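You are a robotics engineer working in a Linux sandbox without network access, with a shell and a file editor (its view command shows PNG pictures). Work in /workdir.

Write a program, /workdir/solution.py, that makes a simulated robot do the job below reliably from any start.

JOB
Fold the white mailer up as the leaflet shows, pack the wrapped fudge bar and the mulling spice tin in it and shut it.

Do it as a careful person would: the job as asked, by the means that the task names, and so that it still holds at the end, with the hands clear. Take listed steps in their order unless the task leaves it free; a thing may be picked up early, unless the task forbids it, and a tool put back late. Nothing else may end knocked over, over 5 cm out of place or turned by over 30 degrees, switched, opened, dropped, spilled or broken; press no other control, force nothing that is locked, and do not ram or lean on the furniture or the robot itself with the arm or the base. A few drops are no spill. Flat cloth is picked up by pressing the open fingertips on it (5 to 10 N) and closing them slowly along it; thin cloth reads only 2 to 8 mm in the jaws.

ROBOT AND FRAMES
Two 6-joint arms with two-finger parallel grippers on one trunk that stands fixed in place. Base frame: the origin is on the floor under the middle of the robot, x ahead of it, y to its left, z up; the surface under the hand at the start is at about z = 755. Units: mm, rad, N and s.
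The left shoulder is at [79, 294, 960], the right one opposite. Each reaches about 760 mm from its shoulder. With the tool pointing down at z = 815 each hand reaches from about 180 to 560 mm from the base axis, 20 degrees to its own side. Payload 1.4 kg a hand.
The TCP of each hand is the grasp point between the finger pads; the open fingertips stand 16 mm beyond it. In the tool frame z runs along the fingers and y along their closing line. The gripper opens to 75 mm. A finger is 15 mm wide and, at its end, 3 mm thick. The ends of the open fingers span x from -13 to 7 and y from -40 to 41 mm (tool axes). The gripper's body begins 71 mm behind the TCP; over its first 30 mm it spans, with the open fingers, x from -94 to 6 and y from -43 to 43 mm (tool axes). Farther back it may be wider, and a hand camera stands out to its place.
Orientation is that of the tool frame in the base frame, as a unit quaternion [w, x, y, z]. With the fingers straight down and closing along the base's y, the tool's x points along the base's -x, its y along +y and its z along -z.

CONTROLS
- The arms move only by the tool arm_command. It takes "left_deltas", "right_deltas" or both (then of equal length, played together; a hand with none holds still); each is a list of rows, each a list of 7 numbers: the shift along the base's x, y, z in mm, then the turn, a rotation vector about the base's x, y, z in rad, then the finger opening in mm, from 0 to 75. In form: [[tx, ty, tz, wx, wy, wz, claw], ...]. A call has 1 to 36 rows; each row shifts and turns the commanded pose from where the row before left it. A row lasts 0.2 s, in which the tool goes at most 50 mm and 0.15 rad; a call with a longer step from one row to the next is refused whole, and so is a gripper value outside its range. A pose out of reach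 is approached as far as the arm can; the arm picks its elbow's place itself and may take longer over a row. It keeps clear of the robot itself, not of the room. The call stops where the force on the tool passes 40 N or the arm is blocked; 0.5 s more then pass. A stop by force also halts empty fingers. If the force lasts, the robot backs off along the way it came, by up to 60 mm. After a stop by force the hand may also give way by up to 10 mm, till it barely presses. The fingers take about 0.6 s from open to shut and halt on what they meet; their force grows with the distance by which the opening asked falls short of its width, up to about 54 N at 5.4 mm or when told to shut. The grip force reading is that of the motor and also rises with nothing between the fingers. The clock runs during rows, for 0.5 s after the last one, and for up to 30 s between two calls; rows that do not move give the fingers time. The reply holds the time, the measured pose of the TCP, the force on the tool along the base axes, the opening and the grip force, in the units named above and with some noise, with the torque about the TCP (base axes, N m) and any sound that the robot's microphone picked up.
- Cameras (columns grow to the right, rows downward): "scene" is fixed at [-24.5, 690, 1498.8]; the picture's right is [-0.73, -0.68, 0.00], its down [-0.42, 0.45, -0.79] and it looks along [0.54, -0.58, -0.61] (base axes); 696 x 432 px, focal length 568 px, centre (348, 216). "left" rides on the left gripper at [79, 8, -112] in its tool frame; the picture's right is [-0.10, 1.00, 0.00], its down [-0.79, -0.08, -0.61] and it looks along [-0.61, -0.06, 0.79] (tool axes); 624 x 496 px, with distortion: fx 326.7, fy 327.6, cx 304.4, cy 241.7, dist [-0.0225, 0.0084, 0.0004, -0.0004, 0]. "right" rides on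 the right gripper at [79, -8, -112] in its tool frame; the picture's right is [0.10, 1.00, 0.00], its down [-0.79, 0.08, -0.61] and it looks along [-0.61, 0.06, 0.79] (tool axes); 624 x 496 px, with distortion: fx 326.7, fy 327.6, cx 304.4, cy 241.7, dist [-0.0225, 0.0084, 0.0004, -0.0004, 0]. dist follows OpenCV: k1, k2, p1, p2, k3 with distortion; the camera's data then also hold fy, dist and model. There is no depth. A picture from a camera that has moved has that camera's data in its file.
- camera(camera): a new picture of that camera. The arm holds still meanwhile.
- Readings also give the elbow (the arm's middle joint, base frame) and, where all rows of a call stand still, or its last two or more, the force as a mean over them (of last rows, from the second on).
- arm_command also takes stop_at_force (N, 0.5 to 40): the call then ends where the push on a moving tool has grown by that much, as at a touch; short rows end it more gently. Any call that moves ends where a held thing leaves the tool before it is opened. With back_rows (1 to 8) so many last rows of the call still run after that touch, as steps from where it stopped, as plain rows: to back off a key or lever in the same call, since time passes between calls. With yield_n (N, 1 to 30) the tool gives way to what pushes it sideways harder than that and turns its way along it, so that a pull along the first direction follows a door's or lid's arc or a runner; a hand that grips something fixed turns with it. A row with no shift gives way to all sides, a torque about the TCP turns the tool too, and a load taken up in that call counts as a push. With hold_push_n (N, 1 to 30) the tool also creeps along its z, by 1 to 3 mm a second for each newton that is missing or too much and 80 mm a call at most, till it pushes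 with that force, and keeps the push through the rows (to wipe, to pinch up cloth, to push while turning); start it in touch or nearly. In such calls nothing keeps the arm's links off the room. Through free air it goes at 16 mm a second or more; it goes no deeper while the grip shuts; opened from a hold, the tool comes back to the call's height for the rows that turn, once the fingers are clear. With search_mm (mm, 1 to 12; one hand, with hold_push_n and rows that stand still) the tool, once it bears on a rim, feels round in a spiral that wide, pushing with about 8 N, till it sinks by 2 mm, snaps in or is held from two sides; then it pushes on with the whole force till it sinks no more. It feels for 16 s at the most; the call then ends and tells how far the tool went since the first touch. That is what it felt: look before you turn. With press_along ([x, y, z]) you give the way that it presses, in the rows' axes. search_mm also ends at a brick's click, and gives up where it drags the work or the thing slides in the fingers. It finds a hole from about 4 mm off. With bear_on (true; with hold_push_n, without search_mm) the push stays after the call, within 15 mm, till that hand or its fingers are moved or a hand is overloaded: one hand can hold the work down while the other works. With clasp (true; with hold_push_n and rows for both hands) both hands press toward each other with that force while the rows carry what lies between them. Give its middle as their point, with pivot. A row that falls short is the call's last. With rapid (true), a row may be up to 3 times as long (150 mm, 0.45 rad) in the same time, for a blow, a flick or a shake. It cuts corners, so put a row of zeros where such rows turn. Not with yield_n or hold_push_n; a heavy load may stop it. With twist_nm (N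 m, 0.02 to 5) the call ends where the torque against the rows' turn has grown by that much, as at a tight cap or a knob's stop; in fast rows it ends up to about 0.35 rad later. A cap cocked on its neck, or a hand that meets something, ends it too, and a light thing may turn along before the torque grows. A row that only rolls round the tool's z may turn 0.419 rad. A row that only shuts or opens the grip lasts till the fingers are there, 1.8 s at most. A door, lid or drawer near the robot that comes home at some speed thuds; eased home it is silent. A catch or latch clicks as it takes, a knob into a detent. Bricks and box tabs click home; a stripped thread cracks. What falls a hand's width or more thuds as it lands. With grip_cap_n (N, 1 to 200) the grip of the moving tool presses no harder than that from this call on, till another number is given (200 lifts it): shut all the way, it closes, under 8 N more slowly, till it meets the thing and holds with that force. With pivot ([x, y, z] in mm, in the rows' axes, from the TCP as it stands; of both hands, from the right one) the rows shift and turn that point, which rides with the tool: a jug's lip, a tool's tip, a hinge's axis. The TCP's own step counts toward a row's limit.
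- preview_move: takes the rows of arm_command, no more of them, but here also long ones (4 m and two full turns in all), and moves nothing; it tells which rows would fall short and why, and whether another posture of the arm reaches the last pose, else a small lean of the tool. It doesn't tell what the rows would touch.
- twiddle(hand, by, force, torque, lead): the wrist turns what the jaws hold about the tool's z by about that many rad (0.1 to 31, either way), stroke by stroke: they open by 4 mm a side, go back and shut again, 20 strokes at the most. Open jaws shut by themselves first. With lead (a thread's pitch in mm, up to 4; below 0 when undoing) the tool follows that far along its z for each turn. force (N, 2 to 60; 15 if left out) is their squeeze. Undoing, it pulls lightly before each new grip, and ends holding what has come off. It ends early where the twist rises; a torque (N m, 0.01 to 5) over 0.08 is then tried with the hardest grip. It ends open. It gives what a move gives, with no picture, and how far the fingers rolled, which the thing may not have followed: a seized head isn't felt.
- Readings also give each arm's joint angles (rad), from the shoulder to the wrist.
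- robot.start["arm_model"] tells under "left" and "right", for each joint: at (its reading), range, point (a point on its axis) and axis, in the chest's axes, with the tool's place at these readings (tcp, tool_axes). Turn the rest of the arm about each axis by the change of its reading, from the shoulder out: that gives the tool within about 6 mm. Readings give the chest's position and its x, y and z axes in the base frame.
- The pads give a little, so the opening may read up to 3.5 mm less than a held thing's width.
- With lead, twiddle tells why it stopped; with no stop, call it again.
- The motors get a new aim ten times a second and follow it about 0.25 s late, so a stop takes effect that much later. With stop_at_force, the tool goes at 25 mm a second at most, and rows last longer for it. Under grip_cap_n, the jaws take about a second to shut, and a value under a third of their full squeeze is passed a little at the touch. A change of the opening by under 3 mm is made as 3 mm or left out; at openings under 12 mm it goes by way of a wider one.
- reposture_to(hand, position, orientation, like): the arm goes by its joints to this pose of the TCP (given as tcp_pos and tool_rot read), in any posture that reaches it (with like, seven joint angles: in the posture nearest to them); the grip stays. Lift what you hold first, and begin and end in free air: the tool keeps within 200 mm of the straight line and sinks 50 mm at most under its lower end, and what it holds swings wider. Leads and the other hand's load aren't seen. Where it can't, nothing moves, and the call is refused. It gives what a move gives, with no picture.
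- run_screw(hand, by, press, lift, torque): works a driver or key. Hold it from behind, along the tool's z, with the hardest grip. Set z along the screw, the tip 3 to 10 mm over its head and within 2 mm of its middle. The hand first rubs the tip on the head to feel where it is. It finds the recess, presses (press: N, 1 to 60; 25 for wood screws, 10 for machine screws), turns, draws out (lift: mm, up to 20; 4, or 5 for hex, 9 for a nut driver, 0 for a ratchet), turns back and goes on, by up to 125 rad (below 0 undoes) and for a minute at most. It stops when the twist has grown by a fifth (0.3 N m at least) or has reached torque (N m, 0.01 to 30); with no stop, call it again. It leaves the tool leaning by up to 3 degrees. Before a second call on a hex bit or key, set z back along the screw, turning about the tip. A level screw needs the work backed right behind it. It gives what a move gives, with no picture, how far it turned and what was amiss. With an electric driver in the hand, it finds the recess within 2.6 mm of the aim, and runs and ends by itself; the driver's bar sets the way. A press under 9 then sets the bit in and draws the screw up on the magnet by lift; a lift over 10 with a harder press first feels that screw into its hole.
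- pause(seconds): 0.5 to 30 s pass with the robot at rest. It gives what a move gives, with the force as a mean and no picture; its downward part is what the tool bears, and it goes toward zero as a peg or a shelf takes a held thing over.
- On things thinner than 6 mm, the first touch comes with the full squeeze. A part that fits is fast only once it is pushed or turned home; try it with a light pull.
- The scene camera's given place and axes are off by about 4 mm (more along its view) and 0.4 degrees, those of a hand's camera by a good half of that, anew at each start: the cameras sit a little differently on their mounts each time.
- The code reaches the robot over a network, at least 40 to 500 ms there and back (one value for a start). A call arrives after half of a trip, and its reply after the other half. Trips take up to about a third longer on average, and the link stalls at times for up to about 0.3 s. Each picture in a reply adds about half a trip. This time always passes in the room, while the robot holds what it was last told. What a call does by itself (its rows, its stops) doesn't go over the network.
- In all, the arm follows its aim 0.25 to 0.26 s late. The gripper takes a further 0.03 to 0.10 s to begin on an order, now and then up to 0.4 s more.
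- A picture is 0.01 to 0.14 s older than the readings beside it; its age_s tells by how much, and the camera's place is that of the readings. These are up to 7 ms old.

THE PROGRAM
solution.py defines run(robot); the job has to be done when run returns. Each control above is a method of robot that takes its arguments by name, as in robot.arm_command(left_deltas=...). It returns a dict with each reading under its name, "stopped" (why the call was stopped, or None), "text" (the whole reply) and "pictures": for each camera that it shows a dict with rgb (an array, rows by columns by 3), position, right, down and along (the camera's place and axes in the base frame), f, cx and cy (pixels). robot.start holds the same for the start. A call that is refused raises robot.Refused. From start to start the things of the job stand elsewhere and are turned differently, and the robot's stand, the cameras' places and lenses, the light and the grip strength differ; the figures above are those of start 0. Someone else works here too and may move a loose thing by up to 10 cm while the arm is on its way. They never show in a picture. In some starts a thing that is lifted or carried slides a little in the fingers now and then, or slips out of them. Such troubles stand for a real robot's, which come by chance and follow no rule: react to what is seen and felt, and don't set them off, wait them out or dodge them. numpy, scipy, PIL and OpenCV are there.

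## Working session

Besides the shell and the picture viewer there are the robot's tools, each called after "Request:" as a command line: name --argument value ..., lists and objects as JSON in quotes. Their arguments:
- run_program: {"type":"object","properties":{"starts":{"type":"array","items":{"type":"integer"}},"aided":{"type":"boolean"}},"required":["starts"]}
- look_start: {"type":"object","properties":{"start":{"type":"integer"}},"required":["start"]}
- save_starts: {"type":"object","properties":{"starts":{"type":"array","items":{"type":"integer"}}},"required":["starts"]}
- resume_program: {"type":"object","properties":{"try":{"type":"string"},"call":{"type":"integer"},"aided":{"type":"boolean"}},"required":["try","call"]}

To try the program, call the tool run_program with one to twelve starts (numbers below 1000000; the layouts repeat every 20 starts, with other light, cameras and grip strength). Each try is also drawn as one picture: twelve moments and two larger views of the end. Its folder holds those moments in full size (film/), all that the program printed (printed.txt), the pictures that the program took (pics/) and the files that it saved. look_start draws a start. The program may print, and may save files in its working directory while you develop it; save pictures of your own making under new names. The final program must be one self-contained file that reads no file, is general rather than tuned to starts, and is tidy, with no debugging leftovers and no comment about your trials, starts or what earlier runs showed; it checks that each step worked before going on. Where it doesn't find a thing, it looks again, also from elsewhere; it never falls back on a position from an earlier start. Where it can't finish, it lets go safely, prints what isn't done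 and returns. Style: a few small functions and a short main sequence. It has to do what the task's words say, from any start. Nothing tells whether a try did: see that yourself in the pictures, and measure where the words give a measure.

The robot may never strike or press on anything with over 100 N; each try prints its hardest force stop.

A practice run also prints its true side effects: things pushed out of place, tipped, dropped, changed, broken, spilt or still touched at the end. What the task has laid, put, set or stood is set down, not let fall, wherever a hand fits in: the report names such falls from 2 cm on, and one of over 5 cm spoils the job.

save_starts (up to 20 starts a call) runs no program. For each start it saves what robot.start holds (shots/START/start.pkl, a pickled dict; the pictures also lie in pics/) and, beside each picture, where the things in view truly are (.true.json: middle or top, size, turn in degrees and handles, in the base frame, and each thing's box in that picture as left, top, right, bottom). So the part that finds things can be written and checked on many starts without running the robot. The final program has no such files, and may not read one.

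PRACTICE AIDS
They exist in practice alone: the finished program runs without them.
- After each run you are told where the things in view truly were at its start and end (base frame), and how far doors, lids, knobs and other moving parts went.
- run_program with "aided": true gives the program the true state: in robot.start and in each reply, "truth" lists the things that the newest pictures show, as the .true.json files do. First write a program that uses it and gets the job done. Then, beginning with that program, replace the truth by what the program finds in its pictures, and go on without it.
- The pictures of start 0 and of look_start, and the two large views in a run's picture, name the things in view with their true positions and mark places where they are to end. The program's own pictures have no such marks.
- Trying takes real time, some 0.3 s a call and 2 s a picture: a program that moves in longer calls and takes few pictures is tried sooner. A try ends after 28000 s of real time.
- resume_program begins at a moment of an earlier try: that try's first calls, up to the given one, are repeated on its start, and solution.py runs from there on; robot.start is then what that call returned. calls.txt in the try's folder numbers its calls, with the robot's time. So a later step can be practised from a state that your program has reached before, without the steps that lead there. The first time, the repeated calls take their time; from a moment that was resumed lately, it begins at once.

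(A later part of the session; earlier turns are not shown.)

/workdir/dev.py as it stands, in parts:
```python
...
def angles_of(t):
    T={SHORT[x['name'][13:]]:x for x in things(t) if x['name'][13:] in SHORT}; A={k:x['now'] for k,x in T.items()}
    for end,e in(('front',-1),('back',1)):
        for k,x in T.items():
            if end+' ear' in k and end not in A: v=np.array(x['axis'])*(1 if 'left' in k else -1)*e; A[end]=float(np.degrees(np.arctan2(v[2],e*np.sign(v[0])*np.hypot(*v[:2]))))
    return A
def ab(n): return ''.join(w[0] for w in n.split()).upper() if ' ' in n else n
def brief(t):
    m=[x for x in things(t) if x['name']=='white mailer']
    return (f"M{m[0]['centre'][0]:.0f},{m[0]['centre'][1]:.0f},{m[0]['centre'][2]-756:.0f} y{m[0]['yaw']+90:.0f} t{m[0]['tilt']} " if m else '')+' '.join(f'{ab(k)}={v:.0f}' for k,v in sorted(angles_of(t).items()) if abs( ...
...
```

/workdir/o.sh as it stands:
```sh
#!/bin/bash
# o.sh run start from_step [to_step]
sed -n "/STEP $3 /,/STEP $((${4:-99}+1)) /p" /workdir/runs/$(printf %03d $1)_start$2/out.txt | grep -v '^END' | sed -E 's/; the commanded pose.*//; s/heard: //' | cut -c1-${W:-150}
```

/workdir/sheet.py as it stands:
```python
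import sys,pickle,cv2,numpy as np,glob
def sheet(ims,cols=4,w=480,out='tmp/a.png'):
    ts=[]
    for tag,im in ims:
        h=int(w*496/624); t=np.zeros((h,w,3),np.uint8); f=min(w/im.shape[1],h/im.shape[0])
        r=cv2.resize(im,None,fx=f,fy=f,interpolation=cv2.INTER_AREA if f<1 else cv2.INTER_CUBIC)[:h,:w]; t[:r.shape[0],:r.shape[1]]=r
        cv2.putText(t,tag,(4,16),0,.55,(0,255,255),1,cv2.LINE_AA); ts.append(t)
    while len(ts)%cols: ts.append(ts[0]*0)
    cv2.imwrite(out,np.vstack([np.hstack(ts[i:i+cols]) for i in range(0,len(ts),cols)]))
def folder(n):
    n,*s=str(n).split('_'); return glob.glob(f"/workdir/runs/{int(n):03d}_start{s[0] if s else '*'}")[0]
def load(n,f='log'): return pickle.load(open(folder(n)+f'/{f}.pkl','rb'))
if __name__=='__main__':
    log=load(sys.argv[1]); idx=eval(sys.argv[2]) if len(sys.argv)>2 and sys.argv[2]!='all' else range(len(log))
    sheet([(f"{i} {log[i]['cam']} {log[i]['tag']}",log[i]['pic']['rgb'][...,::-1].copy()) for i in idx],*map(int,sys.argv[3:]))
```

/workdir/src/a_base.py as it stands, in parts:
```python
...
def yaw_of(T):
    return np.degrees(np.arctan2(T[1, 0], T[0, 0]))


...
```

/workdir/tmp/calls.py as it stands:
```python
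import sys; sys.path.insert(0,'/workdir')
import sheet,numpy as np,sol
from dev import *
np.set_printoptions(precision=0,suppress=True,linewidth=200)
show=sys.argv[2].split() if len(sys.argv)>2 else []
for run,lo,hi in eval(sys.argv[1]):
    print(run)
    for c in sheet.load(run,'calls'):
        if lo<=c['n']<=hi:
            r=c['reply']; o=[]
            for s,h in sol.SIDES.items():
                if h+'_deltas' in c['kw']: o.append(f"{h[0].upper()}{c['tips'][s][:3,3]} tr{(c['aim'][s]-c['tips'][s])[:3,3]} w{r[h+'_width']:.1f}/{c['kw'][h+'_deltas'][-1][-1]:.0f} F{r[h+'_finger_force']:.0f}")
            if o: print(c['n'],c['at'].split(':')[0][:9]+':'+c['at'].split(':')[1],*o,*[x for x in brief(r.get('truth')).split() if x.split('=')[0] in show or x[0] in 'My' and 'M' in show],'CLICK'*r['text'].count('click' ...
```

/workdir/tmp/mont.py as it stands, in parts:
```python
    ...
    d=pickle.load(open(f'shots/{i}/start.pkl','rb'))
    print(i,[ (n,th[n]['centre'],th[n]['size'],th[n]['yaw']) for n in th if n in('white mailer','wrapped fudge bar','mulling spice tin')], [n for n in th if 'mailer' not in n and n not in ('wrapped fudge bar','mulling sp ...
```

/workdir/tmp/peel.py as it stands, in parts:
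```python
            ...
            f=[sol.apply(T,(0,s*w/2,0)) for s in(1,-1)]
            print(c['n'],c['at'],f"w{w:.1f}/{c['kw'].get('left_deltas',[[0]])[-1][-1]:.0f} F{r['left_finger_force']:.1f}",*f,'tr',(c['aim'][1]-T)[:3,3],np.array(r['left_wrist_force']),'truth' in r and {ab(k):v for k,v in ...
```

```bash
cd /workdir && python3 tmp/calls.py "[('65_104',252,284),('65_105',262,290)]" "LO LT LI back front LBE LFE" | cut -c1-170
```

```text
65_104
253 right_bac:1047 L[37. 85. 45.] tr[2. 0. 2.] w33.8/34 F0 back=63 front=88 LBE=90 LFE=92  
254 right_bac:1048 L[37. 87. 43.] tr[ 2. -1.  3.] w2.6/0 F20 back=63 front=88 LBE=89 LFE=92  
255 right_bac:1049 L[22. 85. 32.] tr[-0.  0.  3.] w2.6/0 F20 back=89 front=88 LBE=90 LFE=92  
256 right_bac:1050 L[-31. 129. 148.] tr[1. 1. 2.] w33.5/34 F0 back=82 front=88 LBE=90 LFE=92  
257 lock_side:1106 L[-12. 214. 202.] tr[2. 1. 3.] w75.0/75 F0 back=82 front=88 LBE=90 LFE=92  
259 roll_side:1067 L[ -3. 244.   6.] tr[3. 1. 4.] w0.0/0 F40 back=82 front=88 LFE=92  
260 roll_side:1068 L[ -1. 245.   9.] tr[1. 0. 1.] w0.0/0 F41 back=82 front=88 LFE=92  
261 roll_side:1068 L[  1. 245.  10.] tr[-1. -0. -0.] w0.0/0 F40 back=82 front=88 LFE=92  
262 roll_side:1069 R[-52. -50.  51.] tr[1. 2. 1.] w2.6/0 F60 back=81 front=88 LFE=92  
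263 roll_side:1070 L[  0. 202.  23.] tr[-0. -1.  2.] w0.0/0 F41 back=81 front=88 LBE=90 LFE=92  
264 roll_side:1071 R[-53. -44.  42.] tr[2. 4. 3.] w2.6/0 F59 back=80 front=88 LBE=90 LFE=92 LI=5 LO=9 LT=5  
265 roll_side:1072 L[-0. 78. 28.] tr[0. 2. 2.] w39.8/39 F0 back=81 front=88 LBE=89 LFE=92 LI=92 LO=88 LT=62  
266 seat_tabs:1084 L[-0. 78. 32.] tr[0. 6. 4.] w21.9/22 F1 back=81 front=88 LBE=89 LFE=90 LI=102 LO=89 LT=60  
267 seat_tabs:1086 L[-1. 84. 35.] tr[1. 2. 8.] w8.7/0 F23 back=81 front=89 LBE=90 LFE=90 LI=118 LO=90 LT=61  
268 seat_tabs:1089 L[-2. 84. 35.] tr[2. 2. 5.] w8.7/0 F23 back=81 front=89 LBE=90 LFE=90 LI=118 LO=90 LT=61  
269 seat_tabs:1090 L[-3. 83. 31.] tr[ 3.  2. -5.] w8.7/0 F23 back=81 front=89 LBE=90 LFE=90 LI=119 LO=90 LT=61  
270 seat_tabs:1086 L[-1. 84. 35.] tr[1. 1. 8.] w8.0/0 F59 back=81 front=89 LBE=90 LFE=90 LI=122 LO=90 LT=57  
271 seat_tabs:1089 L[-2. 84. 35.] tr[2. 1. 5.] w8.8/0 F11 back=81 front=89 LBE=90 LFE=90 LI=120 LO=90 LT=59  
272 seat_tabs:1090 L[-12.  86.   8.] tr[12. -1. 18.] w9.2/0 F6 back=81 front=89 LBE=90 LFE=90 LI=118 LO=90 LT=61  
273 seat_tabs:1086 L[-1. 85. 36.] tr[1. 0. 7.] w8.0/0 F59 back=81 front=89 LBE=90 LFE=90 LI=123 LO=90 LT=56  
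274 seat_tabs:1089 L[-1. 85. 35.] tr[1. 0. 5.] w9.0/0 F7 back=81 front=89 LBE=90 LFE=90 LI=121 LO=90 LT=58  
275 seat_tabs:1090 L[-5. 85. 17.] tr[ 5. -0.  9.] w9.4/0 F7 back=81 front=89 LBE=90 LFE=90 LI=119 LO=90 LT=60  
276 seat_tabs:1086 L[-2. 86. 34.] tr[ 2. -0.  9.] w8.0/0 F59 back=81 front=90 LBE=90 LFE=90 LI=123 LO=90 LT=56  
277 seat_tabs:1089 L[-2. 86. 34.] tr[ 2. -1.  6.] w8.8/0 F13 back=81 front=90 LBE=90 LFE=90 LI=121 LO=90 LT=59  
278 seat_tabs:1090 L[-7. 86. 13.] tr[ 7. -1. 13.] w9.2/0 F11 back=81 front=89 LBE=90 LFE=90 LI=117 LO=90 LT=63  
279 seat_tabs:1086 L[-2. 85. 35.] tr[ 2. -0.  8.] w8.5/0 F23 back=81 front=90 LBE=90 LFE=90 LI=121 LO=90 LT=58  
280 seat_tabs:1089 L[-3. 86. 34.] tr[ 3. -0.  6.] w8.5/0 F23 back=81 front=90 LBE=90 LFE=90 LI=121 LO=90 LT=59  
281 seat_tabs:1090 L[-4. 85. 30.] tr[ 4.  0. -4.] w8.5/0 F23 back=81 front=90 LBE=90 LFE=90 LI=120 LO=90 LT=60  
282 seat_tabs:1095 L[-31. 129. 148.] tr[1. 1. 2.] w29.6/30 F0 back=80 front=89 LFE=90 LI=73 LO=52 LT=35  
283 lock_side:1110 L[-11. 214. 202.] tr[1. 1. 3.] w74.5/75 F0 back=80 front=89 LBE=89 LFE=90 LI=73  
65_105
262 holding_f:833 R[ -74. -118.  142.] tr[2. 4. 4.] w29.4/30 F0 back=88 front=88 LO=90 LT=82  
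263 holding_f:834 R[ -12. -218.  202.] tr[2. 3. 3.] w75.0/75 F0 back=88 front=88 LBE=90 LFE=90 LI=97 LO=90 LT=82  
264 lock_side:1101 L[-11. 150. 190.] tr[0. 0. 0.] w0.0/0 F34 back=88 front=88 LBE=90 LFE=90 LI=97 LO=90 LT=82  
266 holding_f:824 L[-58.  40.  47.] tr[ 1.  1. -2.] w31.9/32 F0 back=88 front=88 LBE=90 LFE=90 LI=97 LO=90 LT=82  
267 holding_f:825 L[-56.  40.  48.] tr[-0.  1. -2.] w2.5/0 F50 back=88 front=88 LBE=90 LFE=90 LI=97 LO=90 LT=82  
268 holding_f:828 L[-55.  40.  48.] tr[-1.  1. -2.] w2.5/0 F50 back=88 front=88 LBE=90 LFE=90 LI=97 LO=90 LT=82  
269 holding_f:829 L[-55.  40.  47.] tr[-1.  1. -2.] w2.5/0 F50 back=88 front=88 LBE=90 LFE=90 LI=97 LO=90 LT=82  
270 holding_f:829 L[-54.  41.  47.] tr[-1.  0. -2.] w2.5/0 F50 back=88 front=88 LBE=90 LFE=90 LI=97 LO=90 LT=82  
271 holding_f:830 L[-55.  43.  45.] tr[-1. -2.  1.] w2.5/0 F50 back=88 front=88 LBE=90 LFE=90 LI=97 LO=90 LT=82  
272 lock_side:1103 R[ -11. -218.  202.] tr[1. 3. 3.] w75.0/75 F0 back=88 front=88 LBE=90 LFE=90 LI=97 LO=90 LT=82  
274 roll_side:1067 R[  -3. -247.    7.] tr[3. 2. 3.] w0.0/0 F39 back=88 front=88 LBE=90 LFE=90 LI=97 LO=90 LT=82  
275 roll_side:1068 R[  -0. -245.    7.] tr[0. 0. 3.] w0.0/0 F39 back=88 front=88 LBE=90 LFE=90 LI=97 LO=90 LT=82  
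276 roll_side:1068 R[  -1. -245.    7.] tr[ 0. -0.  3.] w0.0/0 F38 back=88 front=88 LBE=90 LFE=90 LI=97 LO=90 LT=82  
277 roll_side:1069 L[-58.  57.  54.] tr[-2.  0. -3.] w2.5/0 F50 back=88 front=88 LBE=90 LFE=90 LI=97 LO=90 LT=82  
278 roll_side:1070 R[  -0. -203.   22.] tr[0. 2. 2.] w0.0/0 F39 back=88 front=88 LBE=90 LFE=90 LI=97 LO=90 LT=82  
279 roll_side:1071 L[-60.  50.  45.] tr[-0. -0.  0.] w2.5/0 F50 back=88 front=88 LBE=90 LFE=90 LI=97 LO=90 LT=82  
280 roll_side:1072 R[  4. -75.  33.] tr[-4. -5. -3.] w39.5/39 F1 back=88 front=88 LFE=90 LI=97 LO=90 LT=82  
281 seat_tabs:1084 R[  3. -76.  35.] tr[-3. -8.  1.] w21.8/22 F1 back=88 front=88 LFE=90 LI=97 LO=90 LT=82  
282 seat_tabs:1086 R[  2. -83.  39.] tr[-2. -2.  4.] w8.8/0 F50 back=89 front=89 LBE=90 LFE=90 LI=97 LO=90 LT=82  
283 seat_tabs:1089 R[  1. -83.  38.] tr[-1. -2.  2.] w9.4/0 F8 back=89 front=89 LBE=90 LFE=90 LI=97 LO=90 LT=82  
284 seat_tabs:1090 R[ -2. -84.  20.] tr[ 2. -1.  6.] w9.9/0 F5 back=89 front=88 LBE=90 LFE=90 LI=97 LO=90 LT=82 CLICKCLICK 
285 seat_tabs:1095 R[ -28. -131.  151.] tr[-2.  1. -1.] w29.8/30 F0 back=89 front=89 LBE=90 LFE=90 LI=97 LO=90 LT=82  
286 lock_side:1110 R[  -8. -151.  190.] tr[-2.  1. -0.] w0.0/0 F39 back=89 front=89 LBE=90 LFE=90 LI=97 LO=90 LT=82  
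288 holding_f:833 L[-71. 118. 143.] tr[1. 0. 2.] w30.4/30 F0 back=89 front=89 LBE=90 LFE=90 LI=97 LO=90 LT=82  
289 holding_f:834 L[-12. 151. 188.] tr[ 2. -1.  2.] w0.0/0 F34 front=89 LFE=90 LI=97 LO=90 LT=82  
290 pack:1251 L[-11. 151. 188.] tr[ 1. -1.  2.] w0.0/0 F34 front=89 LFE=90 LI=97 LO=90 LT=82  
```

```bash
cd /workdir && for s in 102 104 105 106 107 109 110 111 117; do echo -n "$s: "; ./o.sh 65 $s 5 8 | grep -o "^STEP [0-9]*\|back=[0-9]*/[0-9]*" | sed 's/back=[0-9]*\///; s/STEP /S/' | tr '\n' ' '; echo; done; python3 - <<'E'
import sys; sys.path.insert(0,'/workdir')
import sheet
for r in ('65_104','65_111','65_107','65_109'):
    print(r,[c['n'] for c in sheet.load(r,'calls') if c['at'].startswith('fold_back')])
E
```

```text
102: S5 39 84 S6 84 83 80 70 70 S7 70 70 70 67 67 S8 67 68 85 88 S9 
104: S5 40 82 82 S6 82 79 80 68 68 S7 68 68 68 65 65 S8 65 67 82 80 80 79 80 80 79 81 
105: S5 39 84 84 S6 84 73 73 79 65 65 S7 65 65 65 63 63 S8 63 65 84 88 S9 
106: S5 38 85 S6 85 83 80 67 68 S7 68 68 68 69 69 S8 69 70 86 88 S9 
107: S5 39 88 S6 88 80 80 81 71 71 S7 71 71 71 68 68 S8 68 68 88 88 S9 
109: S5 39 87 S6 87 80 80 70 70 S7 70 70 70 70 70 S8 70 71 88 88 S9 
110: S5 39 84 S6 84 83 81 70 70 S7 70 70 70 70 70 S8 70 72 85 88 S9 
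111: S5 38 81 81 S6 81 78 79 65 65 S7 65 65 65 65 65 S8 65 66 81 79 78 77 80 80 78 79 
117: S5 39 83 S6 83 77 78 69 69 S7 69 69 69 66 66 S8 66 68 84 88 S9 
65_104 [146, 157, 160, 161, 162, 163, 164, 165, 168, 170]
65_111 [160, 171, 174, 175, 176, 177, 178, 179, 182, 184]
65_107 [144, 155, 158, 159, 160, 161, 162, 163, 166]
65_109 [140, 151, 154, 155, 156, 157, 158, 159, 162]
```

```bash
cd /workdir && python3 tmp/calls.py "[('65_104',158,166),('65_111',172,180),('65_107',156,164),('65_109',152,160)]" "M lid back front" | cut -c1-170; grep -n "def brief" -A12 dev.py
```

```text
65_104
158 leaning:797 R[   5. -193.   10.] tr[-0.  1. -0.] w75.0/75 F0 M387,-2,1 y0 back=40 front=88  
159 leaning:798 R[   1. -196.    0.] tr[4. 4. 3.] w74.8/75 F0 M387,-2,1 y0 back=40 front=88  
160 fold_back:966 L[121.  82.  16.] tr[ 1. -4.  6.] w0.0/0 F44 M387,-2,1 y0 back=35 front=88  
161 fold_back:967 L[ 9. 72. 56.] tr[-8. -2.  5.] w0.0/0 F44 M367,0,1 y5 back=110 front=88  
162 fold_back:968 L[-2. 77. 26.] tr[-13.  -7.  17.] w0.0/0 F44 M367,0,0 y5 back=139 front=88  
164 fold_back:970 L[89. 71. 75.] tr[-0. -1.  2.] w0.0/0 F44 M366,0,1 y5 back=82 front=88  
165 fold_back:971 L[ 39. 230. 106.] tr[1. 0. 4.] w0.0/0 F44 M366,0,1 y5 back=82 front=88  
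166 leaning:801 R[   4. -193.   72.] tr[1. 1. 1.] w75.0/75 F0 M366,0,1 y5 back=82 front=88  
65_111
172 leaning:797 R[   5. -193.   11.] tr[-0.  1. -1.] w75.0/75 F0 M388,-6,1 y-1 back=38 front=88  
173 leaning:798 R[  -2. -196.   -2.] tr[7. 4. 5.] w74.9/75 F0 M388,-6,1 y-1 back=38 front=88  
174 fold_back:966 L[121.  80.  18.] tr[ 1. -2.  4.] w0.0/0 F45 M388,-6,1 y-1 back=34 front=88  
175 fold_back:967 L[10. 72. 60.] tr[-9. -2.  2.] w0.0/0 F46 M364,-9,1 y5 back=104 front=88 lid=1  
176 fold_back:968 L[-1. 79. 23.] tr[-14.  -9.  21.] w0.0/0 F45 M364,-9,1 y5 back=137 front=88  
178 fold_back:970 L[89. 68. 77.] tr[-1.  2. -0.] w0.0/0 F46 M364,-9,1 y5 back=81 front=88 lid=1  
179 fold_back:971 L[ 40. 228. 107.] tr[0. 2. 3.] w0.0/0 F45 M364,-9,1 y5 back=81 front=88  
180 leaning:801 R[   4. -192.   75.] tr[ 1. -0. -2.] w75.0/75 F0 M364,-9,1 y5 back=81 front=88 lid=1  
65_107
156 leaning:797 R[   3. -193.    9.] tr[2. 1. 1.] w75.1/75 F0 M377,4,1 y0 back=39 front=88  
157 leaning:798 R[   2. -196.    0.] tr[3. 4. 3.] w74.8/75 F0 M377,4,1 y0 back=39 front=88  
158 fold_back:966 L[124.  80.  20.] tr[-2. -2.  2.] w0.0/0 F34 M377,4,1 y0 back=36 front=88 lid=-1  
159 fold_back:967 L[ 3. 74. 53.] tr[-2. -4.  8.] w0.0/0 F34 M375,4,1 y1 back=135 front=88 lid=1  
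160 fold_back:968 L[ 2. 74. 39.] tr[-16.  -4.   4.] w0.0/0 F34 M375,4,0 y1 back=142 front=88 lid=2  
162 fold_back:970 L[89. 70. 76.] tr[0. 0. 0.] w0.0/0 F34 M373,4,1 y2 back=88 front=84  
163 fold_back:971 L[ 42. 230. 108.] tr[-2. -0.  2.] w0.0/0 F35 M373,4,1 y2 back=88 front=84  
164 leaning:801 R[   5. -192.   74.] tr[ 0.  0. -1.] w75.1/75 F0 M373,4,1 y2 back=88 front=84  
65_109
152 leaning:797 R[   5. -193.   12.] tr[-0.  1. -2.] w75.0/75 F0 M388,0,1 y-1 back=39 front=89  
153 leaning:798 R[  -2. -196.   -1.] tr[7. 4. 4.] w75.0/75 F0 M388,0,1 y-1 back=39 front=89  
154 fold_back:966 L[125.  82.  19.] tr[-3. -4.  3.] w0.0/0 F34 M388,0,1 y-1 back=36 front=89 lid=-1  
155 fold_back:967 L[26. 77. 63.] tr[-25.  -7.  -1.] w0.0/0 F34 M380,1,2 y2 back=107 front=88 lid=-3  
156 fold_back:968 L[-6. 77. 39.] tr[-9. -7.  4.] w0.0/0 F34 M380,1,0 y2 back=141 front=89 lid=-3  
158 fold_back:970 L[92. 70. 76.] tr[-4.  0.  0.] w0.0/0 F34 M380,1,1 y2 back=87 front=87 lid=-3  
159 fold_back:971 L[ 44. 232. 108.] tr[-4. -2.  2.] w0.0/0 F34 M380,1,0 y2 back=87 front=87  
160 leaning:801 R[   5. -193.   73.] tr[-0.  1. -0.] w75.0/75 F0 M380,1,1 y2 back=87 front=87  
16:def brief(t):
17-    m=[x for x in things(t) if x['name']=='white mailer']
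18-    return (f"M{m[0]['centre'][0]:.0f},{m[0]['centre'][1]:.0f},{m[0]['centre'][2]-756:.0f} y{m[0]['yaw']+90:.0f} t{m[0]['tilt']} " if m else '')+' '.join(f'{ab(k)}={v:.0f}' for k,v in sorted(angles_of(t).items()) if abs(v)>.5)
19-class Spy:
20-    """Wraps the robot: counts calls, keeps pictures and truth."""
21-    def __init__(s,robot,n=0): s._r=robot; s.start=robot.start; s.Refused=robot.Refused; s.n=n; s.log=[]; s.last=robot.start; s.tag=''; s.truth=robot.start.get('truth'); s.bench=None
22-    def __getattr__(s,name):
23-        def f(**kw):
24-            r=getattr(s._r,name)(**kw); s.n+=1
25-            if r.get('truth'): s.truth=r['truth']
26-            if name=='camera':
27-                b=s.bench
28-                s.log.append(dict(tag=f'{s.n} {s.tag}',cam=kw['camera'],pic=r['pictures'][kw['camera']],truth=r.get('truth'),state=None if b is None else state(b)))
```

```bash
cd /workdir && python3 tmp/calls.py "[('65_109',278,288),('65_110',285,295),('65_107',282,294)]" "M RO RT RI" | cut -c1-170
```

```text
65_109
278 roll_side:1067 R[  -3. -245.    9.] tr[ 3. -0.  1.] w0.0/0 F39 M388,-3,1 y0  
279 roll_side:1068 R[  -1. -244.    8.] tr[ 1. -1.  2.] w0.0/0 F40 M388,-3,1 y0  
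280 roll_side:1068 R[  -0. -244.    9.] tr[ 0. -1.  1.] w0.0/0 F40 M387,-3,1 y0  
281 roll_side:1069 L[-57.  54.  51.] tr[ 1. -0.  1.] w2.4/0 F51 M385,-3,15 y0  
282 roll_side:1070 R[  -4. -201.   20.] tr[ 4. -0.  4.] w0.0/0 F39 M385,-3,14 y0  
283 roll_side:1071 L[-59.  50.  42.] tr[ 3. -4.  4.] w2.4/0 F51 M386,0,1 y0 RI=4 RO=9 RT=5  
284 roll_side:1072 R[ -1. -78.  62.] tr[  1.  -2. -32.] w40.4/39 F3 M386,0,0 y0 RI=17 RO=80 RT=90  
285 seat_tabs:1084 R[ -0. -76.  65.] tr[  0.  -8. -29.] w22.4/22 F1 M386,0,0 y1 RI=11 RO=90 RT=86  
286 seat_tabs:1086 R[  5. -80.  66.] tr[ -5.  -6. -23.] w0.0/0 F40 M387,0,0 y1 RI=8 RO=83 RT=95  
287 seat_tabs:1095 R[ -33. -126.  152.] tr[ 3. -4. -2.] w30.0/30 F0 M387,0,1 y1 RI=5 RT=52  
288 lock_side:1110 R[ -14. -212.  205.] tr[ 4. -3.  0.] w74.8/75 F0 M387,0,1 y1 RI=5  
65_110
285 roll_side:1067 R[  -5. -241.    7.] tr[ 5. -4.  3.] w0.0/0 F37 M383,-6,1 y-1  
286 roll_side:1068 R[  -3. -242.    8.] tr[ 3. -3.  2.] w0.0/0 F37 M383,-6,1 y-1  
287 roll_side:1068 R[  -3. -244.    6.] tr[ 3. -1.  4.] w0.0/0 F36 M383,-6,1 y-1  
288 roll_side:1069 L[-49.  53.  54.] tr[-3. -0. -3.] w2.3/0 F52 M383,-6,15 y-1  
289 roll_side:1070 R[  -4. -201.   18.] tr[ 4. -0.  6.] w0.0/0 F37 M383,-6,15 y-1  
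290 roll_side:1071 L[-52.  47.  46.] tr[-0. -2. -0.] w2.3/0 F52 M383,-5,1 y-1 RI=4 RO=10 RT=5  
291 roll_side:1072 R[ -1. -79.  60.] tr[  1.  -1. -30.] w40.2/39 F4 M383,-5,0 y-1 RI=17 RO=80 RT=90  
292 seat_tabs:1084 R[  3. -77.  62.] tr[ -3.  -7. -26.] w22.2/22 F2 M384,-5,0 y-1 RI=10 RO=90 RT=86  
293 seat_tabs:1086 R[  8. -74.  63.] tr[ -8. -11. -20.] w0.0/0 F40 M384,-4,0 y0 RI=8 RO=90 RT=91  
294 seat_tabs:1095 R[ -34. -126.  148.] tr[ 4. -4.  2.] w30.0/30 F0 M384,-4,1 y0 RI=6 RT=51  
295 lock_side:1110 R[ -16. -211.  203.] tr[ 6. -4.  2.] w74.9/75 F0 M384,-4,1 y0 RI=6  
65_107
282 roll_side:1067 R[  -3. -246.    7.] tr[3. 1. 3.] w0.0/0 F40 M378,-1,1 y0  
283 roll_side:1068 R[  -3. -245.    6.] tr[ 3. -0.  4.] w0.0/0 F39 M378,-1,1 y0  
284 roll_side:1068 R[  -1. -244.    9.] tr[ 1. -1.  1.] w0.0/0 F39 M378,-1,1 y0  
285 roll_side:1069 L[-56.  55.  50.] tr[ 1. -1.  1.] w2.4/0 F51 M376,0,14 y0  
286 roll_side:1070 R[   1. -202.   24.] tr[-1.  1.  0.] w0.0/0 F39 M375,0,14 y0  
287 roll_side:1071 L[-56.  49.  43.] tr[ 1. -3.  2.] w2.4/0 F52 M377,0,1 y0 RI=5 RO=9 RT=5  
288 roll_side:1072 R[  5. -74.  34.] tr[-5. -6. -4.] w40.0/39 F1 M378,0,1 y0 RI=65 RO=87 RT=79  
289 seat_tabs:1084 R[  4. -78.  36.] tr[-4. -6.  0.] w20.5/22 F1 M377,0,1 y0 RI=71 RO=89 RT=90  
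290 seat_tabs:1086 R[  4. -81.  39.] tr[-4. -5.  4.] w15.7/0 F2 M378,-2,1 y0 RI=99 RO=89 RT=70  STOP
291 seat_tabs:1086 L[-56.  49.  43.] tr[ 1. -2.  2.] w2.4/0 F51 M378,-1,1 y0 RI=99 RO=89 RT=73  
292 seat_tabs:1086 R[  2. -85.  39.] tr[-2. -0.  4.] w8.6/0 F43 M377,-4,1 y-1 RI=110 RO=90 RT=70  STOP
293 let_go:736 L[-56.  46.  45.] tr[ 0. -1.  0.] w14.6/14 F0 M377,-4,1 y-1 RI=110 RO=90 RT=70  
294 let_go:737 L[-58.  97.  93.] tr[ 1. -2.  1.] w14.6/14 F0 M377,-4,1 y-1 RI=110 RO=90 RT=70  
```

```bash
cd /workdir && python3 - <<'E'
import sys; sys.path.insert(0,'/workdir')
import sheet
from dev import *
for run,lo,hi in (('65_109',283,286),('65_110',290,293),('65_107',287,289),('65_117',283,286),('65_106',278,281),('65_102',290,292),('65_105',279,281)):
  for c in sheet.load(run,'calls'):
    if lo<=c['n']<=hi:
        A=angles_of(c['reply']['truth']); print(run,c['n'],c['at'],{ab(k):round(v,1) for k,v in A.items() if ab(k) in('front','back','RBE','RFE','RO','RT','RI')}, c['tips'][1][:3,3].round(), c['tips'][-1][:3,3].round(), c['reply']['right_wrist_force'])
E
ls runs/065_start109/pics | wc -l; ls runs/065_start109/pics | sed -n '60,66p'
```

```text
65_109 283 roll_side:1071 {'RI': 4.5, 'front': 88.9, 'RT': 5.0, 'RO': 9.2, 'back': 88.2, 'RBE': 91.1, 'RFE': 91.6} [-59.  50.  42.] [  -4. -201.   20.] [1.7, -1.9, -1.0]
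65_109 284 roll_side:1072 {'RT': 90.0, 'RI': 16.6, 'RO': 80.0, 'RFE': 89.1, 'front': 88.9, 'RBE': 88.8, 'back': 88.3} [-58.  50.  41.] [ -1. -78.  62.] [-11.4, -1.7, 26.3]
65_109 285 seat_tabs:1084 {'RT': 85.8, 'RI': 10.7, 'RO': 90.4, 'RFE': 90.1, 'front': 88.9, 'RBE': 90.1, 'back': 88.3} [-58.  50.  41.] [ -0. -76.  65.] [-6.9, -0.1, 18.1]
65_109 286 seat_tabs:1086 {'RT': 94.8, 'RI': 8.1, 'RO': 83.3, 'front': 88.9, 'RBE': 89.3, 'RFE': 89.3, 'back': 88.3} [-58.  50.  41.] [  5. -80.  66.] [-4.2, -1.1, 9.2]
65_110 290 roll_side:1071 {'RI': 4.5, 'front': 88.3, 'RT': 5.0, 'RO': 9.5, 'back': 88.1, 'RBE': 91.1, 'RFE': 95.0} [-52.  47.  46.] [  -5. -200.   18.] [1.1, -1.0, -1.1]
65_110 291 roll_side:1072 {'RT': 89.7, 'RI': 16.8, 'RO': 79.8, 'RFE': 93.9, 'front': 87.7, 'RBE': 91.3, 'back': 88.3} [-51.  47.  45.] [ -1. -79.  60.] [-9.7, -1.5, 25.7]
65_110 292 seat_tabs:1084 {'RT': 86.0, 'RI': 9.9, 'RO': 90.4, 'RFE': 93.8, 'front': 87.8, 'RBE': 91.7, 'back': 88.3} [-51.  47.  45.] [  3. -77.  62.] [-6.2, 0.0, 15.8]
65_110 293 seat_tabs:1086 {'RT': 90.7, 'RI': 7.7, 'RO': 90.4, 'front': 87.9, 'RFE': 93.5, 'RBE': 91.4, 'back': 88.3} [-51.  47.  46.] [  8. -74.  63.] [-2.5, -0.1, 6.0]
65_107 287 roll_side:1071 {'RI': 4.7, 'front': 88.3, 'RT': 5.2, 'RO': 9.2, 'back': 88.0, 'RBE': 91.2} [-56.  49.  43.] [   1. -202.   24.] [1.1, -0.5, -0.8]
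65_107 288 roll_side:1072 {'RI': 65.2, 'RO': 87.4, 'RT': 79.4, 'RBE': 89.2, 'RFE': 89.2, 'front': 88.4, 'back': 88.2} [-56.  49.  43.] [  5. -74.  34.] [0.8, 2.3, 2.3]
65_107 289 seat_tabs:1084 {'RI': 71.2, 'RT': 90.2, 'RO': 88.9, 'RBE': 89.4, 'RFE': 89.4, 'front': 88.5, 'back': 88.3} [-56.  49.  43.] [  4. -78.  36.] [2.6, 2.7, -1.0]
65_117 283 roll_side:1070 {'RI': 0.3, 'front': 88.5, 'RT': 0.5, 'RO': 0.5, 'back': 88.1, 'RFE': 89.6} [-53.  50.  51.] [  -0. -201.   22.] [2.3, -1.0, -1.9]
65_117 284 roll_side:1071 {'RI': 4.5, 'front': 88.5, 'RT': 5.1, 'RO': 9.4, 'back': 88.1, 'RBE': 95.4, 'RFE': 89.6} [-53.  45.  43.] [  -0. -201.   21.] [2.3, -1.0, -1.3]
65_117 285 roll_side:1072 {'RI': 43.3, 'RO': 88.6, 'RT': 98.1, 'RFE': 89.3, 'RBE': 89.4, 'front': 88.3, 'back': 88.3} [-53.  45.  43.] [  2. -74.  33.] [-1.8, 1.5, 3.6]
65_117 286 seat_tabs:1084 {'RI': 62.9, 'RO': 89.0, 'RT': 97.9, 'RFE': 89.4, 'RBE': 89.4, 'front': 88.5, 'back': 88.3} [-53.  45.  43.] [  2. -80.  33.] [1.4, 1.1, -1.8]
65_106 278 roll_side:1071 {'RI': 5.4, 'front': 88.3, 'RT': 6.0, 'RO': 10.5, 'back': 88.1, 'RBE': 89.5, 'RFE': 91.6} [-57.  49.  44.] [   1. -203.   25.] [2.2, -1.1, -1.5]
65_106 279 roll_side:1072 {'RI': 54.7, 'RO': 88.4, 'RT': 91.1, 'RFE': 89.3, 'RBE': 89.3, 'front': 88.4, 'back': 88.1} [-56.  49.  44.] [  2. -77.  33.] [-0.1, 1.6, 1.4]
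65_106 280 seat_tabs:1084 {'RI': 62.7, 'RO': 89.0, 'RT': 98.0, 'RFE': 89.4, 'RBE': 89.4, 'front': 88.7, 'back': 88.9} [-57.  49.  44.] [  1. -80.  35.] [2.3, 3.0, -2.5]
65_106 281 seat_tabs:1086 {'RI': 106.1, 'RT': 74.1, 'RO': 89.8, 'RFE': 89.5, 'RBE': 89.5, 'front': 88.1, 'back': 87.6} [-57.  48.  44.] [ -1. -87.  39.] [0.6, 2.4, -4.7]
65_102 290 roll_side:1071 {'RI': 4.2, 'front': 88.7, 'RT': 4.7, 'RO': 8.4, 'back': 88.0, 'RBE': 88.0} [-55.  49.  43.] [  -0. -203.   22.] [1.8, -1.5, -1.2]
65_102 291 roll_side:1072 {'RI': 61.6, 'RO': 88.1, 'RT': 86.4, 'RFE': 89.3, 'RBE': 89.3, 'front': 88.7, 'back': 88.1} [-55.  49.  43.] [  4. -75.  31.] [1.0, 1.4, 1.9]
65_102 292 seat_tabs:1084 {'RI': 66.7, 'RO': 89.0, 'RT': 95.1, 'RFE': 89.4, 'RBE': 89.4, 'front': 88.8, 'back': 88.3} [-56.  48.  43.] [  3. -78.  32.] [0.7, 2.8, -2.5]
65_105 279 roll_side:1071 {'RI': 4.0, 'front': 88.4, 'RT': 4.4, 'RO': 7.7, 'back': 88.0} [-60.  50.  45.] [  -0. -203.   22.] [2.6, -1.4, -1.4]
65_105 280 roll_side:1072 {'RI': 68.1, 'RO': 87.9, 'RT': 81.7, 'RBE': 89.3, 'RFE': 89.3, 'front': 88.2, 'back': 88.3} [-59.  50.  45.] [  4. -75.  33.] [-0.4, 1.4, 2.5]
65_105 281 seat_tabs:1084 {'RI': 74.0, 'RO': 88.7, 'RT': 86.8, 'RBE': 89.4, 'RFE': 89.4, 'front': 88.5, 'back': 88.3} [-60.  50.  45.] [  3. -76.  35.] [1.2, 2.0, -2.9]
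154
174_left.png
177_left.json
177_left.png
183_left.json
183_left.png
199_left.json
199_left.png
```

```bash
cd /workdir && python3 - <<'E'
import sys; sys.path.insert(0,'/workdir')
import sheet, numpy as np
from dev import *
np.set_printoptions(precision=1,suppress=True,linewidth=200)
for run,lo,hi in (('65_107',289,293),('65_111',62,68)):
  for c in sheet.load(run,'calls'):
    if lo<=c['n']<=hi:
        r=c['reply']; print(run,c['n'],c['at'],r['left_wrist_force'],r['right_wrist_force'],r['left_tcp_pos'],r['right_tcp_pos'],{k:(len(v),np.sum(v,0)[:3]) for k,v in c['kw'].items() if 'deltas' in k}, brief(r['truth'])[:40])
        if r['stopped']: print('    ',r['text'][:420].replace('\n',' | '))
E
```

```text
65_107 289 seat_tabs:1084 [0.0, 1.1, 10.9] [2.6, 2.7, -1.0] [322.0, 54.8, 809.1] [381.5, -82.8, 801.7] {'right_deltas': (5, array([ 3.8,  4. , 15.7]))} M377,0,1 y0 t0 back=88 front=88 LBE=90 L
65_107 290 seat_tabs:1086 [0.6, -0.7, -1.2] [0.1, 0.1, -0.5] [322.7, 52.9, 810.7] [380.9, -85.4, 804.8] {'right_deltas': (8, array([ 4.9,  2.4, 11.1]))} M378,-2,1 y0 t1 back=89 front=89 LBE=90 
     time_s: 627.9 | left_tcp_pos: [322.7, 52.9, 810.7] | left_tool_rot: [0.266, 0.651, 0.657, -0.271] | left_wrist_force: [0.6, -0.7, -1.2] | left_torque: [-0.03, -0.01, -0.02] | left_width: 2.4 | left_finger_force: 50.5 | left_joint angles: [0.55, 0.323, 0.0, 2.309, 0.037, 0.925, -0.853] | left_elbow: [149.0, 245.9, 1209.9] | right_tcp_pos: [380.9, -85.4, 804.8] | right_tool_rot: [0.254, 0.021, 0.967, 0.017] | right_wrist_force: [0.1, 0.1, -
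65_107 291 seat_tabs:1086 [1.1, 0.9, 11.1] [-0.5, 0.2, 0.7] [322.4, 54.4, 808.7] [381.2, -86.1, 804.9] {'left_deltas': (1, array([-25.3,  24.9, -29.2]))} M378,-1,1 y0 t1 back=89 front=89 LBE=90 
65_107 292 seat_tabs:1086 [0.9, 0.5, 0.2] [0.0, 0.0, -0.3] [322.3, 51.3, 811.0] [379.4, -89.3, 805.1] {'right_deltas': (4, array([-1.2, -1.6,  9.7]))} M377,-4,1 y-1 t0 back=87 front=87 LBE=90
     time_s: 630.5 | left_tcp_pos: [322.3, 51.3, 811.0] | left_tool_rot: [0.271, 0.655, 0.651, -0.271] | left_wrist_force: [0.9, 0.5, 0.2] | left_torque: [0.01, -0.02, 0.04] | left_width: 2.4 | left_finger_force: 50.7 | left_joint angles: [0.553, 0.319, 0.0, 2.318, 0.019, 0.923, -0.857] | left_elbow: [148.0, 245.9, 1210.9] | right_tcp_pos: [379.4, -89.3, 805.1] | right_tool_rot: [0.256, 0.024, 0.966, 0.003] | right_wrist_force: [0.0, 0.0, -0.3
65_107 293 let_go:736 [-0.1, 0.4, 0.8] [-0.1, -0.1, -0.3] [322.0, 51.8, 810.7] [379.4, -89.2, 805.1] {'left_deltas': (3, array([-0., -0.,  0.]))} M377,-4,1 y-1 t0 back=87 front=87 LBE=90
65_111 63 peel:873 [1.0, 0.0, 0.8] [-0.4, 0.0, -0.5] [487.5, 126.5, 777.0] [308.8, -175.4, 983.0] {'left_deltas': (1, array([ -3.8,  -0.6, -33.5]))} M315,26,1 y0 t0 
65_111 64 peel:874 [-4.7, 1.3, 1.1] [0.7, 0.2, -1.5] [488.6, 128.9, 777.8] [308.9, -175.4, 983.1] {'left_deltas': (1, array([4.6, 2.6, 4.3]))} M315,26,1 y0 t0 
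65_111 65 peel:874 [-0.4, 0.2, -0.9] [0.4, 0.4, 0.5] [490.3, 126.0, 782.0] [308.9, -175.4, 983.1] {'left_deltas': (1, array([ 2.4, -5. ,  9.2]))} M315,26,1 y0 t0 
65_111 66 peel:875 [-0.7, -1.2, 23.4] [0.5, 1.3, -1.3] [487.4, 130.8, 768.3] [309.2, -174.9, 983.0] {'left_deltas': (10, array([-80.4,  42.3, -84.1]))} M315,26,1 y0 t0 
65_111 67 peel:876 [-0.6, -0.2, 0.2] [-0.1, -0.1, 0.5] [492.3, 125.5, 772.6] [309.0, -174.4, 982.9] {'left_deltas': (7, array([ 5.7, -9. ,  2.2]))} M317,27,1 y-1 t0 LW=1
     time_s: 129.9 | left_tcp_pos: [492.3, 125.5, 772.6] | left_tool_rot: [0.162, -0.03, 0.986, -0.037] | left_wrist_force: [-0.6, -0.2, 0.2] | left_mean force: [-2.09, 1.45, 23.58] | left_torque: [-0.04, -0.06, 0.0] | left_width: 64.5 | left_finger_force: 0.0 | left_joint angles: [0.365, 0.803, 0.0, 1.548, 0.461, 1.627, 0.417] | left_elbow: [256.1, 224.7, 1143.1] | right_tcp_pos: [309.0, -174.4, 982.9] | right_tool_rot: [-0.125, 0.728, -0.668
65_111 68 let_go:736 [-0.2, -0.4, 1.6] [-1.2, 0.4, -0.4] [489.9, 126.2, 772.8] [309.1, -174.5, 982.9] {'left_deltas': (3, array([ 0.8, -0.5,  1.1]))} M316,27,1 y-1 t0 LW=1
```

```bash
cd /workdir && ./o.sh 65 105 2 2; ./o.sh 65 105 11 | cut -c1-140 | head -30; ./o.sh 65 109 12 | head -20;  ./o.sh 65 117 12 | head -40
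```

```text
STEP 2 find the spice tin call 36 t70 real139
 #10 38 look_on_table:1142 spice tin [ 540. -198.  757.] y136 true [ 544. -192.  764.] y-44.0 t0
STEP 3 raise the lid call 39 t80 real152
STEP 11 pack the spice tin call 326 t732 real1245
 #56 328 pack:1251 R 0.76 0.77 M388,-4,-1 d1,-2 err-0,1,1 h6 LI!53/97 RI!52/98
 #57 330 look_inside:1130 R 0.66 0.65 M388,-4,-1 d0,-0 err-0,1,1 h4 RI!52/98
 #57 330 look_inside:1131 spice tin None true [ 544. -192.  764.] y-44.0 t0
 #58 333 look_on_table:1142 spice tin [ 541. -198.  757.] y136 true [ 544. -192.  764.] y-44.0 t0
 #59 336 pick:1180 spice tin None true [ 544. -192.  764.] y-44.0 t0
Trouble: the spice tin is not where it was seen
 #60 342 pack:1251 R 0.77 0.77 M389,-5,-1 d1,-1 err1,0,1 h6 LI!53/97 RI!52/98
 #61 344 look_inside:1130 R 0.64 0.64 0.64 M388,-4,-1 d-1,0 err-0,1,1 h4 RI!52/98
 #61 344 look_inside:1131 spice tin None true [ 544. -192.  764.] y-44.0 t0
 #62 347 look_on_table:1142 spice tin [ 541. -198.  757.] y136 true [ 544. -192.  764.] y-44.0 t0
 #63 351 pick:1180 spice tin None true [ 544. -192.  764.] y-44.0 t0
Trouble: the spice tin is not where it was seen
 #64 357 pack:1251 R 0.76 0.76 M389,-5,-1 d1,-1 err1,-0,1 h6 LI!53/97 RI!52/98
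 #65 359 look_inside:1130 R 0.69 0.68 M388,-4,-1 d-1,1 err0,1,1 h4 RI!52/98
 #65 359 look_inside:1131 spice tin None true [ 544. -192.  764.] y-44.0 t0
 #66 362 look_on_table:1142 spice tin [ 541. -198.  757.] y136 true [ 544. -192.  764.] y-44.0 t0
 #67 365 pick:1180 spice tin None true [ 544. -192.  764.] y-44.0 t0
Trouble: the spice tin is not where it was seen
STEP 12 fold the tuck flap call 376 t888 real1357
 #65 378 fold_flap:1267 L 0.86 M385,-5,1 d-2,2 err-4,2,-0 h-1 lid=-0/-1 flap=-2/-3 LI!53/99 RI!54/94
 #66 389 fold_flap:1282 L 0.35 0.80 M366,4,5 d-19,9 err-5,1,-0 h0 lid=3/2 flap=98/13 LI!53/99 RI!54/94
 #67 391 fold_flap:1282 L 0.86 M368,4,5 d2,1 err-3,1,-0 h-0 lid=4/2 flap=12/13 LI!53/99 RI!54/94
Trouble: the tuck flap does not stay bent
 #68 395 fold_flap:1267 L 0.86 M369,5,5 d1,1 err-2,2,-0 h0 lid=4/2 flap=12/13 LI!53/99 RI!54/94
 #69 407 fold_flap:1282 L 0.45 0.78 M351,11,8 d-17,7 err-5,-0,-0 h1 lid=4/2 flap=37/17 LI!53/99 RI!54/94
 #70 409 fold_flap:1282 L 0.86 M352,11,7 d1,1 err-4,0,-1 h0 lid=4/2 flap=17/17 LI!53/99 RI!54/94
Trouble: the tuck flap does not stay bent
 #71 413 fold_flap:1267 L 0.85 M353,13,8 d1,1 err-3,2,-0 h-0 lid=4/2 flap=17/17 LI!53/99 RI!54/94
 #72 425 fold_flap:1282 L 0.44 0.86 M339,17,10 d-14,7 err-4,0,-0 h1 lid=2/-0 flap=36/37 LI!53/99 RI!54/94
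 #73 427 fold_flap:1282 L 0.87 M339,18,10 d0,0 err-4,1,-0 h0 lid=2/-0 flap=36/37 LI!53/99 RI!54/94
Trouble: the tuck flap does not stay bent
STEP 12 fold the tuck flap call 406 t925 real1365
 #74 408 fold_flap:1267 L 0.85 M386,0,0 d-3,2 err2,-1,0 h0 lid=-1/-2 flap=-9/-9 LI!53/98 RI!54/96
 #75 419 fold_flap:1282 L 0.80 0.81 M385,1,1 d-0,0 err0,-1,-0 h1 lid=-1/-1 flap=76/77 LI!53/98 RI!54/96
STEP 13 fold the left wing call 419 t956 real1423
 #76 421 fold_wing:1299 R 0.86 M386,1,0 d1,-0 err1,-1,-1 h5 LI!53/98 RI!54/96
 #77 427 fold_wing:1301 L 0.80 0.80 M384,0,-0 d-1,0 err-0,-1,-0 h0 lid=-0/-1 LW=1/0 LI!53/98 RI!54/96
 #78 441 fold_wing:1312 L 0.79 0.81 M385,-1,0 d1,-1 err2,-2,0 h1 lid=-1/-1 LW=90/92 LI!53/98 RI!54/96
STEP 14 fold the right wing call 441 t1004 real1518
 #79 443 fold_wing:1299 L 0.79 0.78 M385,-1,-0 d-0,0 err2,-2,-0 h1 LI!53/98 RI!54/96
 #80 451 fold_wing:1301 R 0.84 M383,-2,-0 d-2,-2 err1,-2,-0 h3 lid=0/-1 LI!53/98 RW=1/0 RI!54/96
 #81 465 fold_wing:1312 R 0.81 0.81 M379,-2,-2 d-4,0 err2,-1,0 h4 lid=3/1 LI!53/98 RW=12/11 RI!54/96
Trouble: the right wing does not stay in
 #82 469 fold_wing:1299 L 0.71 0.71 M380,-1,-1 d1,1 err3,-0,1 h0 LI!53/98 RI!54/96
 #83 477 fold_wing:1301 R 0.82 M382,-2,-0 d-3,-2 err2,-3,-0 h4 lid=3/1 LI!53/98 RW=12/11 RI!54/96
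 #84 490 fold_wing:1312 R 0.81 0.80 M382,1,0 d0,3 err2,-1,0 h4 lid=-1/-1 LI!53/98 RW=89/91 RI!54/96
STEP 15 shut the lid call 490 t1103 real1739
 #85 492 shut_lid:1352 L 0.79 0.80 M383,2,0 d1,1 err3,0,0 h0 lid=-2/-1 flap=75/75 LI!53/98 RI!54/96
 #86 495 shut_lid:1354 R 0.80 0.78 M381,1,1 d-2,-2 err1,-1,1 h5 RI!54/96
 #87 499 shut_lid:1358 L 0.77 0.77 M384,1,0 d3,0 err4,-1,0 h1 RI!54/96
  STOP 510 tuck_flap:1345 stopped in row 1 (left hand): the held thing left the tool
 #88 520 shut_lid:1370 L 0.77 0.77 M384,2,1 d0,1 err3,-2,-0 h1 lid=89/91 flap=76 LI!53/98 RI!54/96
```

```bash
cd /workdir && python3 sheet.py 65_105 "[58,59]" 2 560
```

```text
(no output)
```

View /workdir/tmp/a.png

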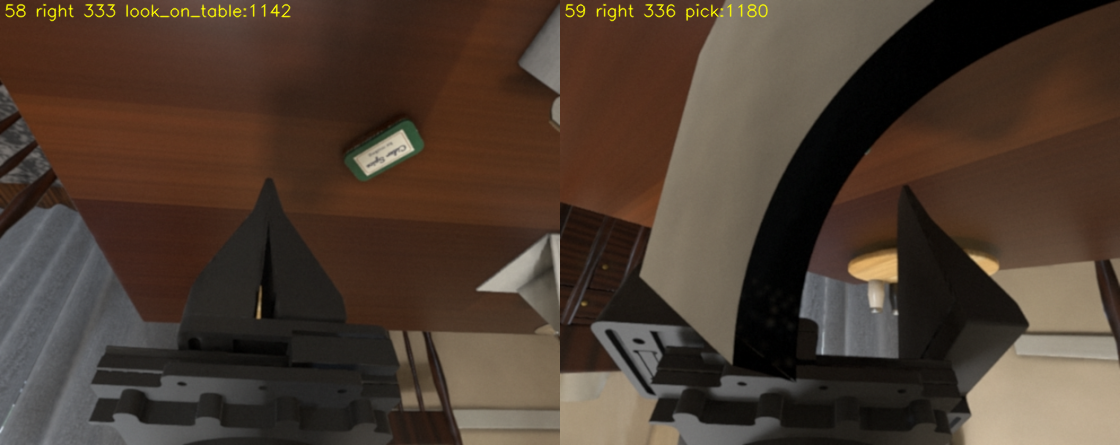

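```bash
cd /workdir && python3 - <<'E'
import sys; sys.path.insert(0,'/workdir')
import sheet, numpy as np, sol
from dev import *
np.set_printoptions(precision=0,suppress=True,linewidth=200)
for run in ('65_105','65_102','65_106','65_107','65_109','65_110','65_117'):
  last=None
  for c in sheet.load(run,'calls'):
    if c['at'].startswith('pick:1178'):
        r=c['reply']; h='left' if 'left_deltas' in c['kw'] else 'right'; s=1 if h=='left' else -1
        o=(run,h,np.degrees(r[h+'_joint angles'])[[0,1,3,4,5,6]],'yaw',round(sol.yaw_of(c['tips'][s]@sol.inv(sol.GRASP))),c['tips'][s][:3,3],(c['aim'][s]-c['tips'][s])[:3,3])
        if last!=(h,o[4]//20): print(*o)
        last=(h,o[4]//20)
E
```

```text
65_105 left [-15.  41.  80.  47. 116.  72.] yaw 87 [115. 463.  74.] [-1.  0.  1.]
65_105 right [ 18.  42.  78.  45. 116.  63.] yaw -42 [ 142. -175.   74.] [-2. -0. -1.]
65_102 left [ -1.  -0. 141.  12.  96.  22.] yaw 23 [-24. 322.  70.] [ 2. -2.  5.]
65_106 right [  6.  32.  95.  44.  59. -78.] yaw 85 [ 143. -297.   68.] [1. 0. 0.]
65_106 left [-29.  25. 106.  35.  63. -60.] yaw -35 [ 40. 458.  74.] [ 1. -0.  0.]
65_106 right [  1.  36.  88.  57. 119.  96.] yaw -94 [  89. -333.   73.] [ 0. -1. -1.]
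65_107 left [ -5.  27. 105.  20.  88.  -2.] yaw 1 [118. 336.  74.] [-1.  1. -1.]
65_109 right [ -9.  33.  93.  50.  59. -87.] yaw 77 [ 148. -400.   73.] [-2.  0. -0.]
65_109 left [-31.   9. 129.  12.  83.  -8.] yaw 20 [-22. 476.  74.] [-2. -2.  0.]
65_109 right [-19.  37.  86.  59.  58. -98.] yaw 78 [  78. -379.   75.] [ 3. -1. -1.]
65_110 left [-28.  55.  54.  51.  63. -53.] yaw -27 [171. 520.  79.] [ 0. -1. -4.]
65_117 right [  2.  37.  88.  39.  63. -61.] yaw 63 [ 140. -377.   71.] [-2.  0. -2.]
65_117 left [-15.  41.  80.  60. 119.  88.] yaw 103 [ 88. 454.  75.] [-2.  2. -0.]
65_117 right [-16.  42.  78.  53.  59. -81.] yaw 64 [ 130. -384.   73.] [ 1.  0. -1.]
```

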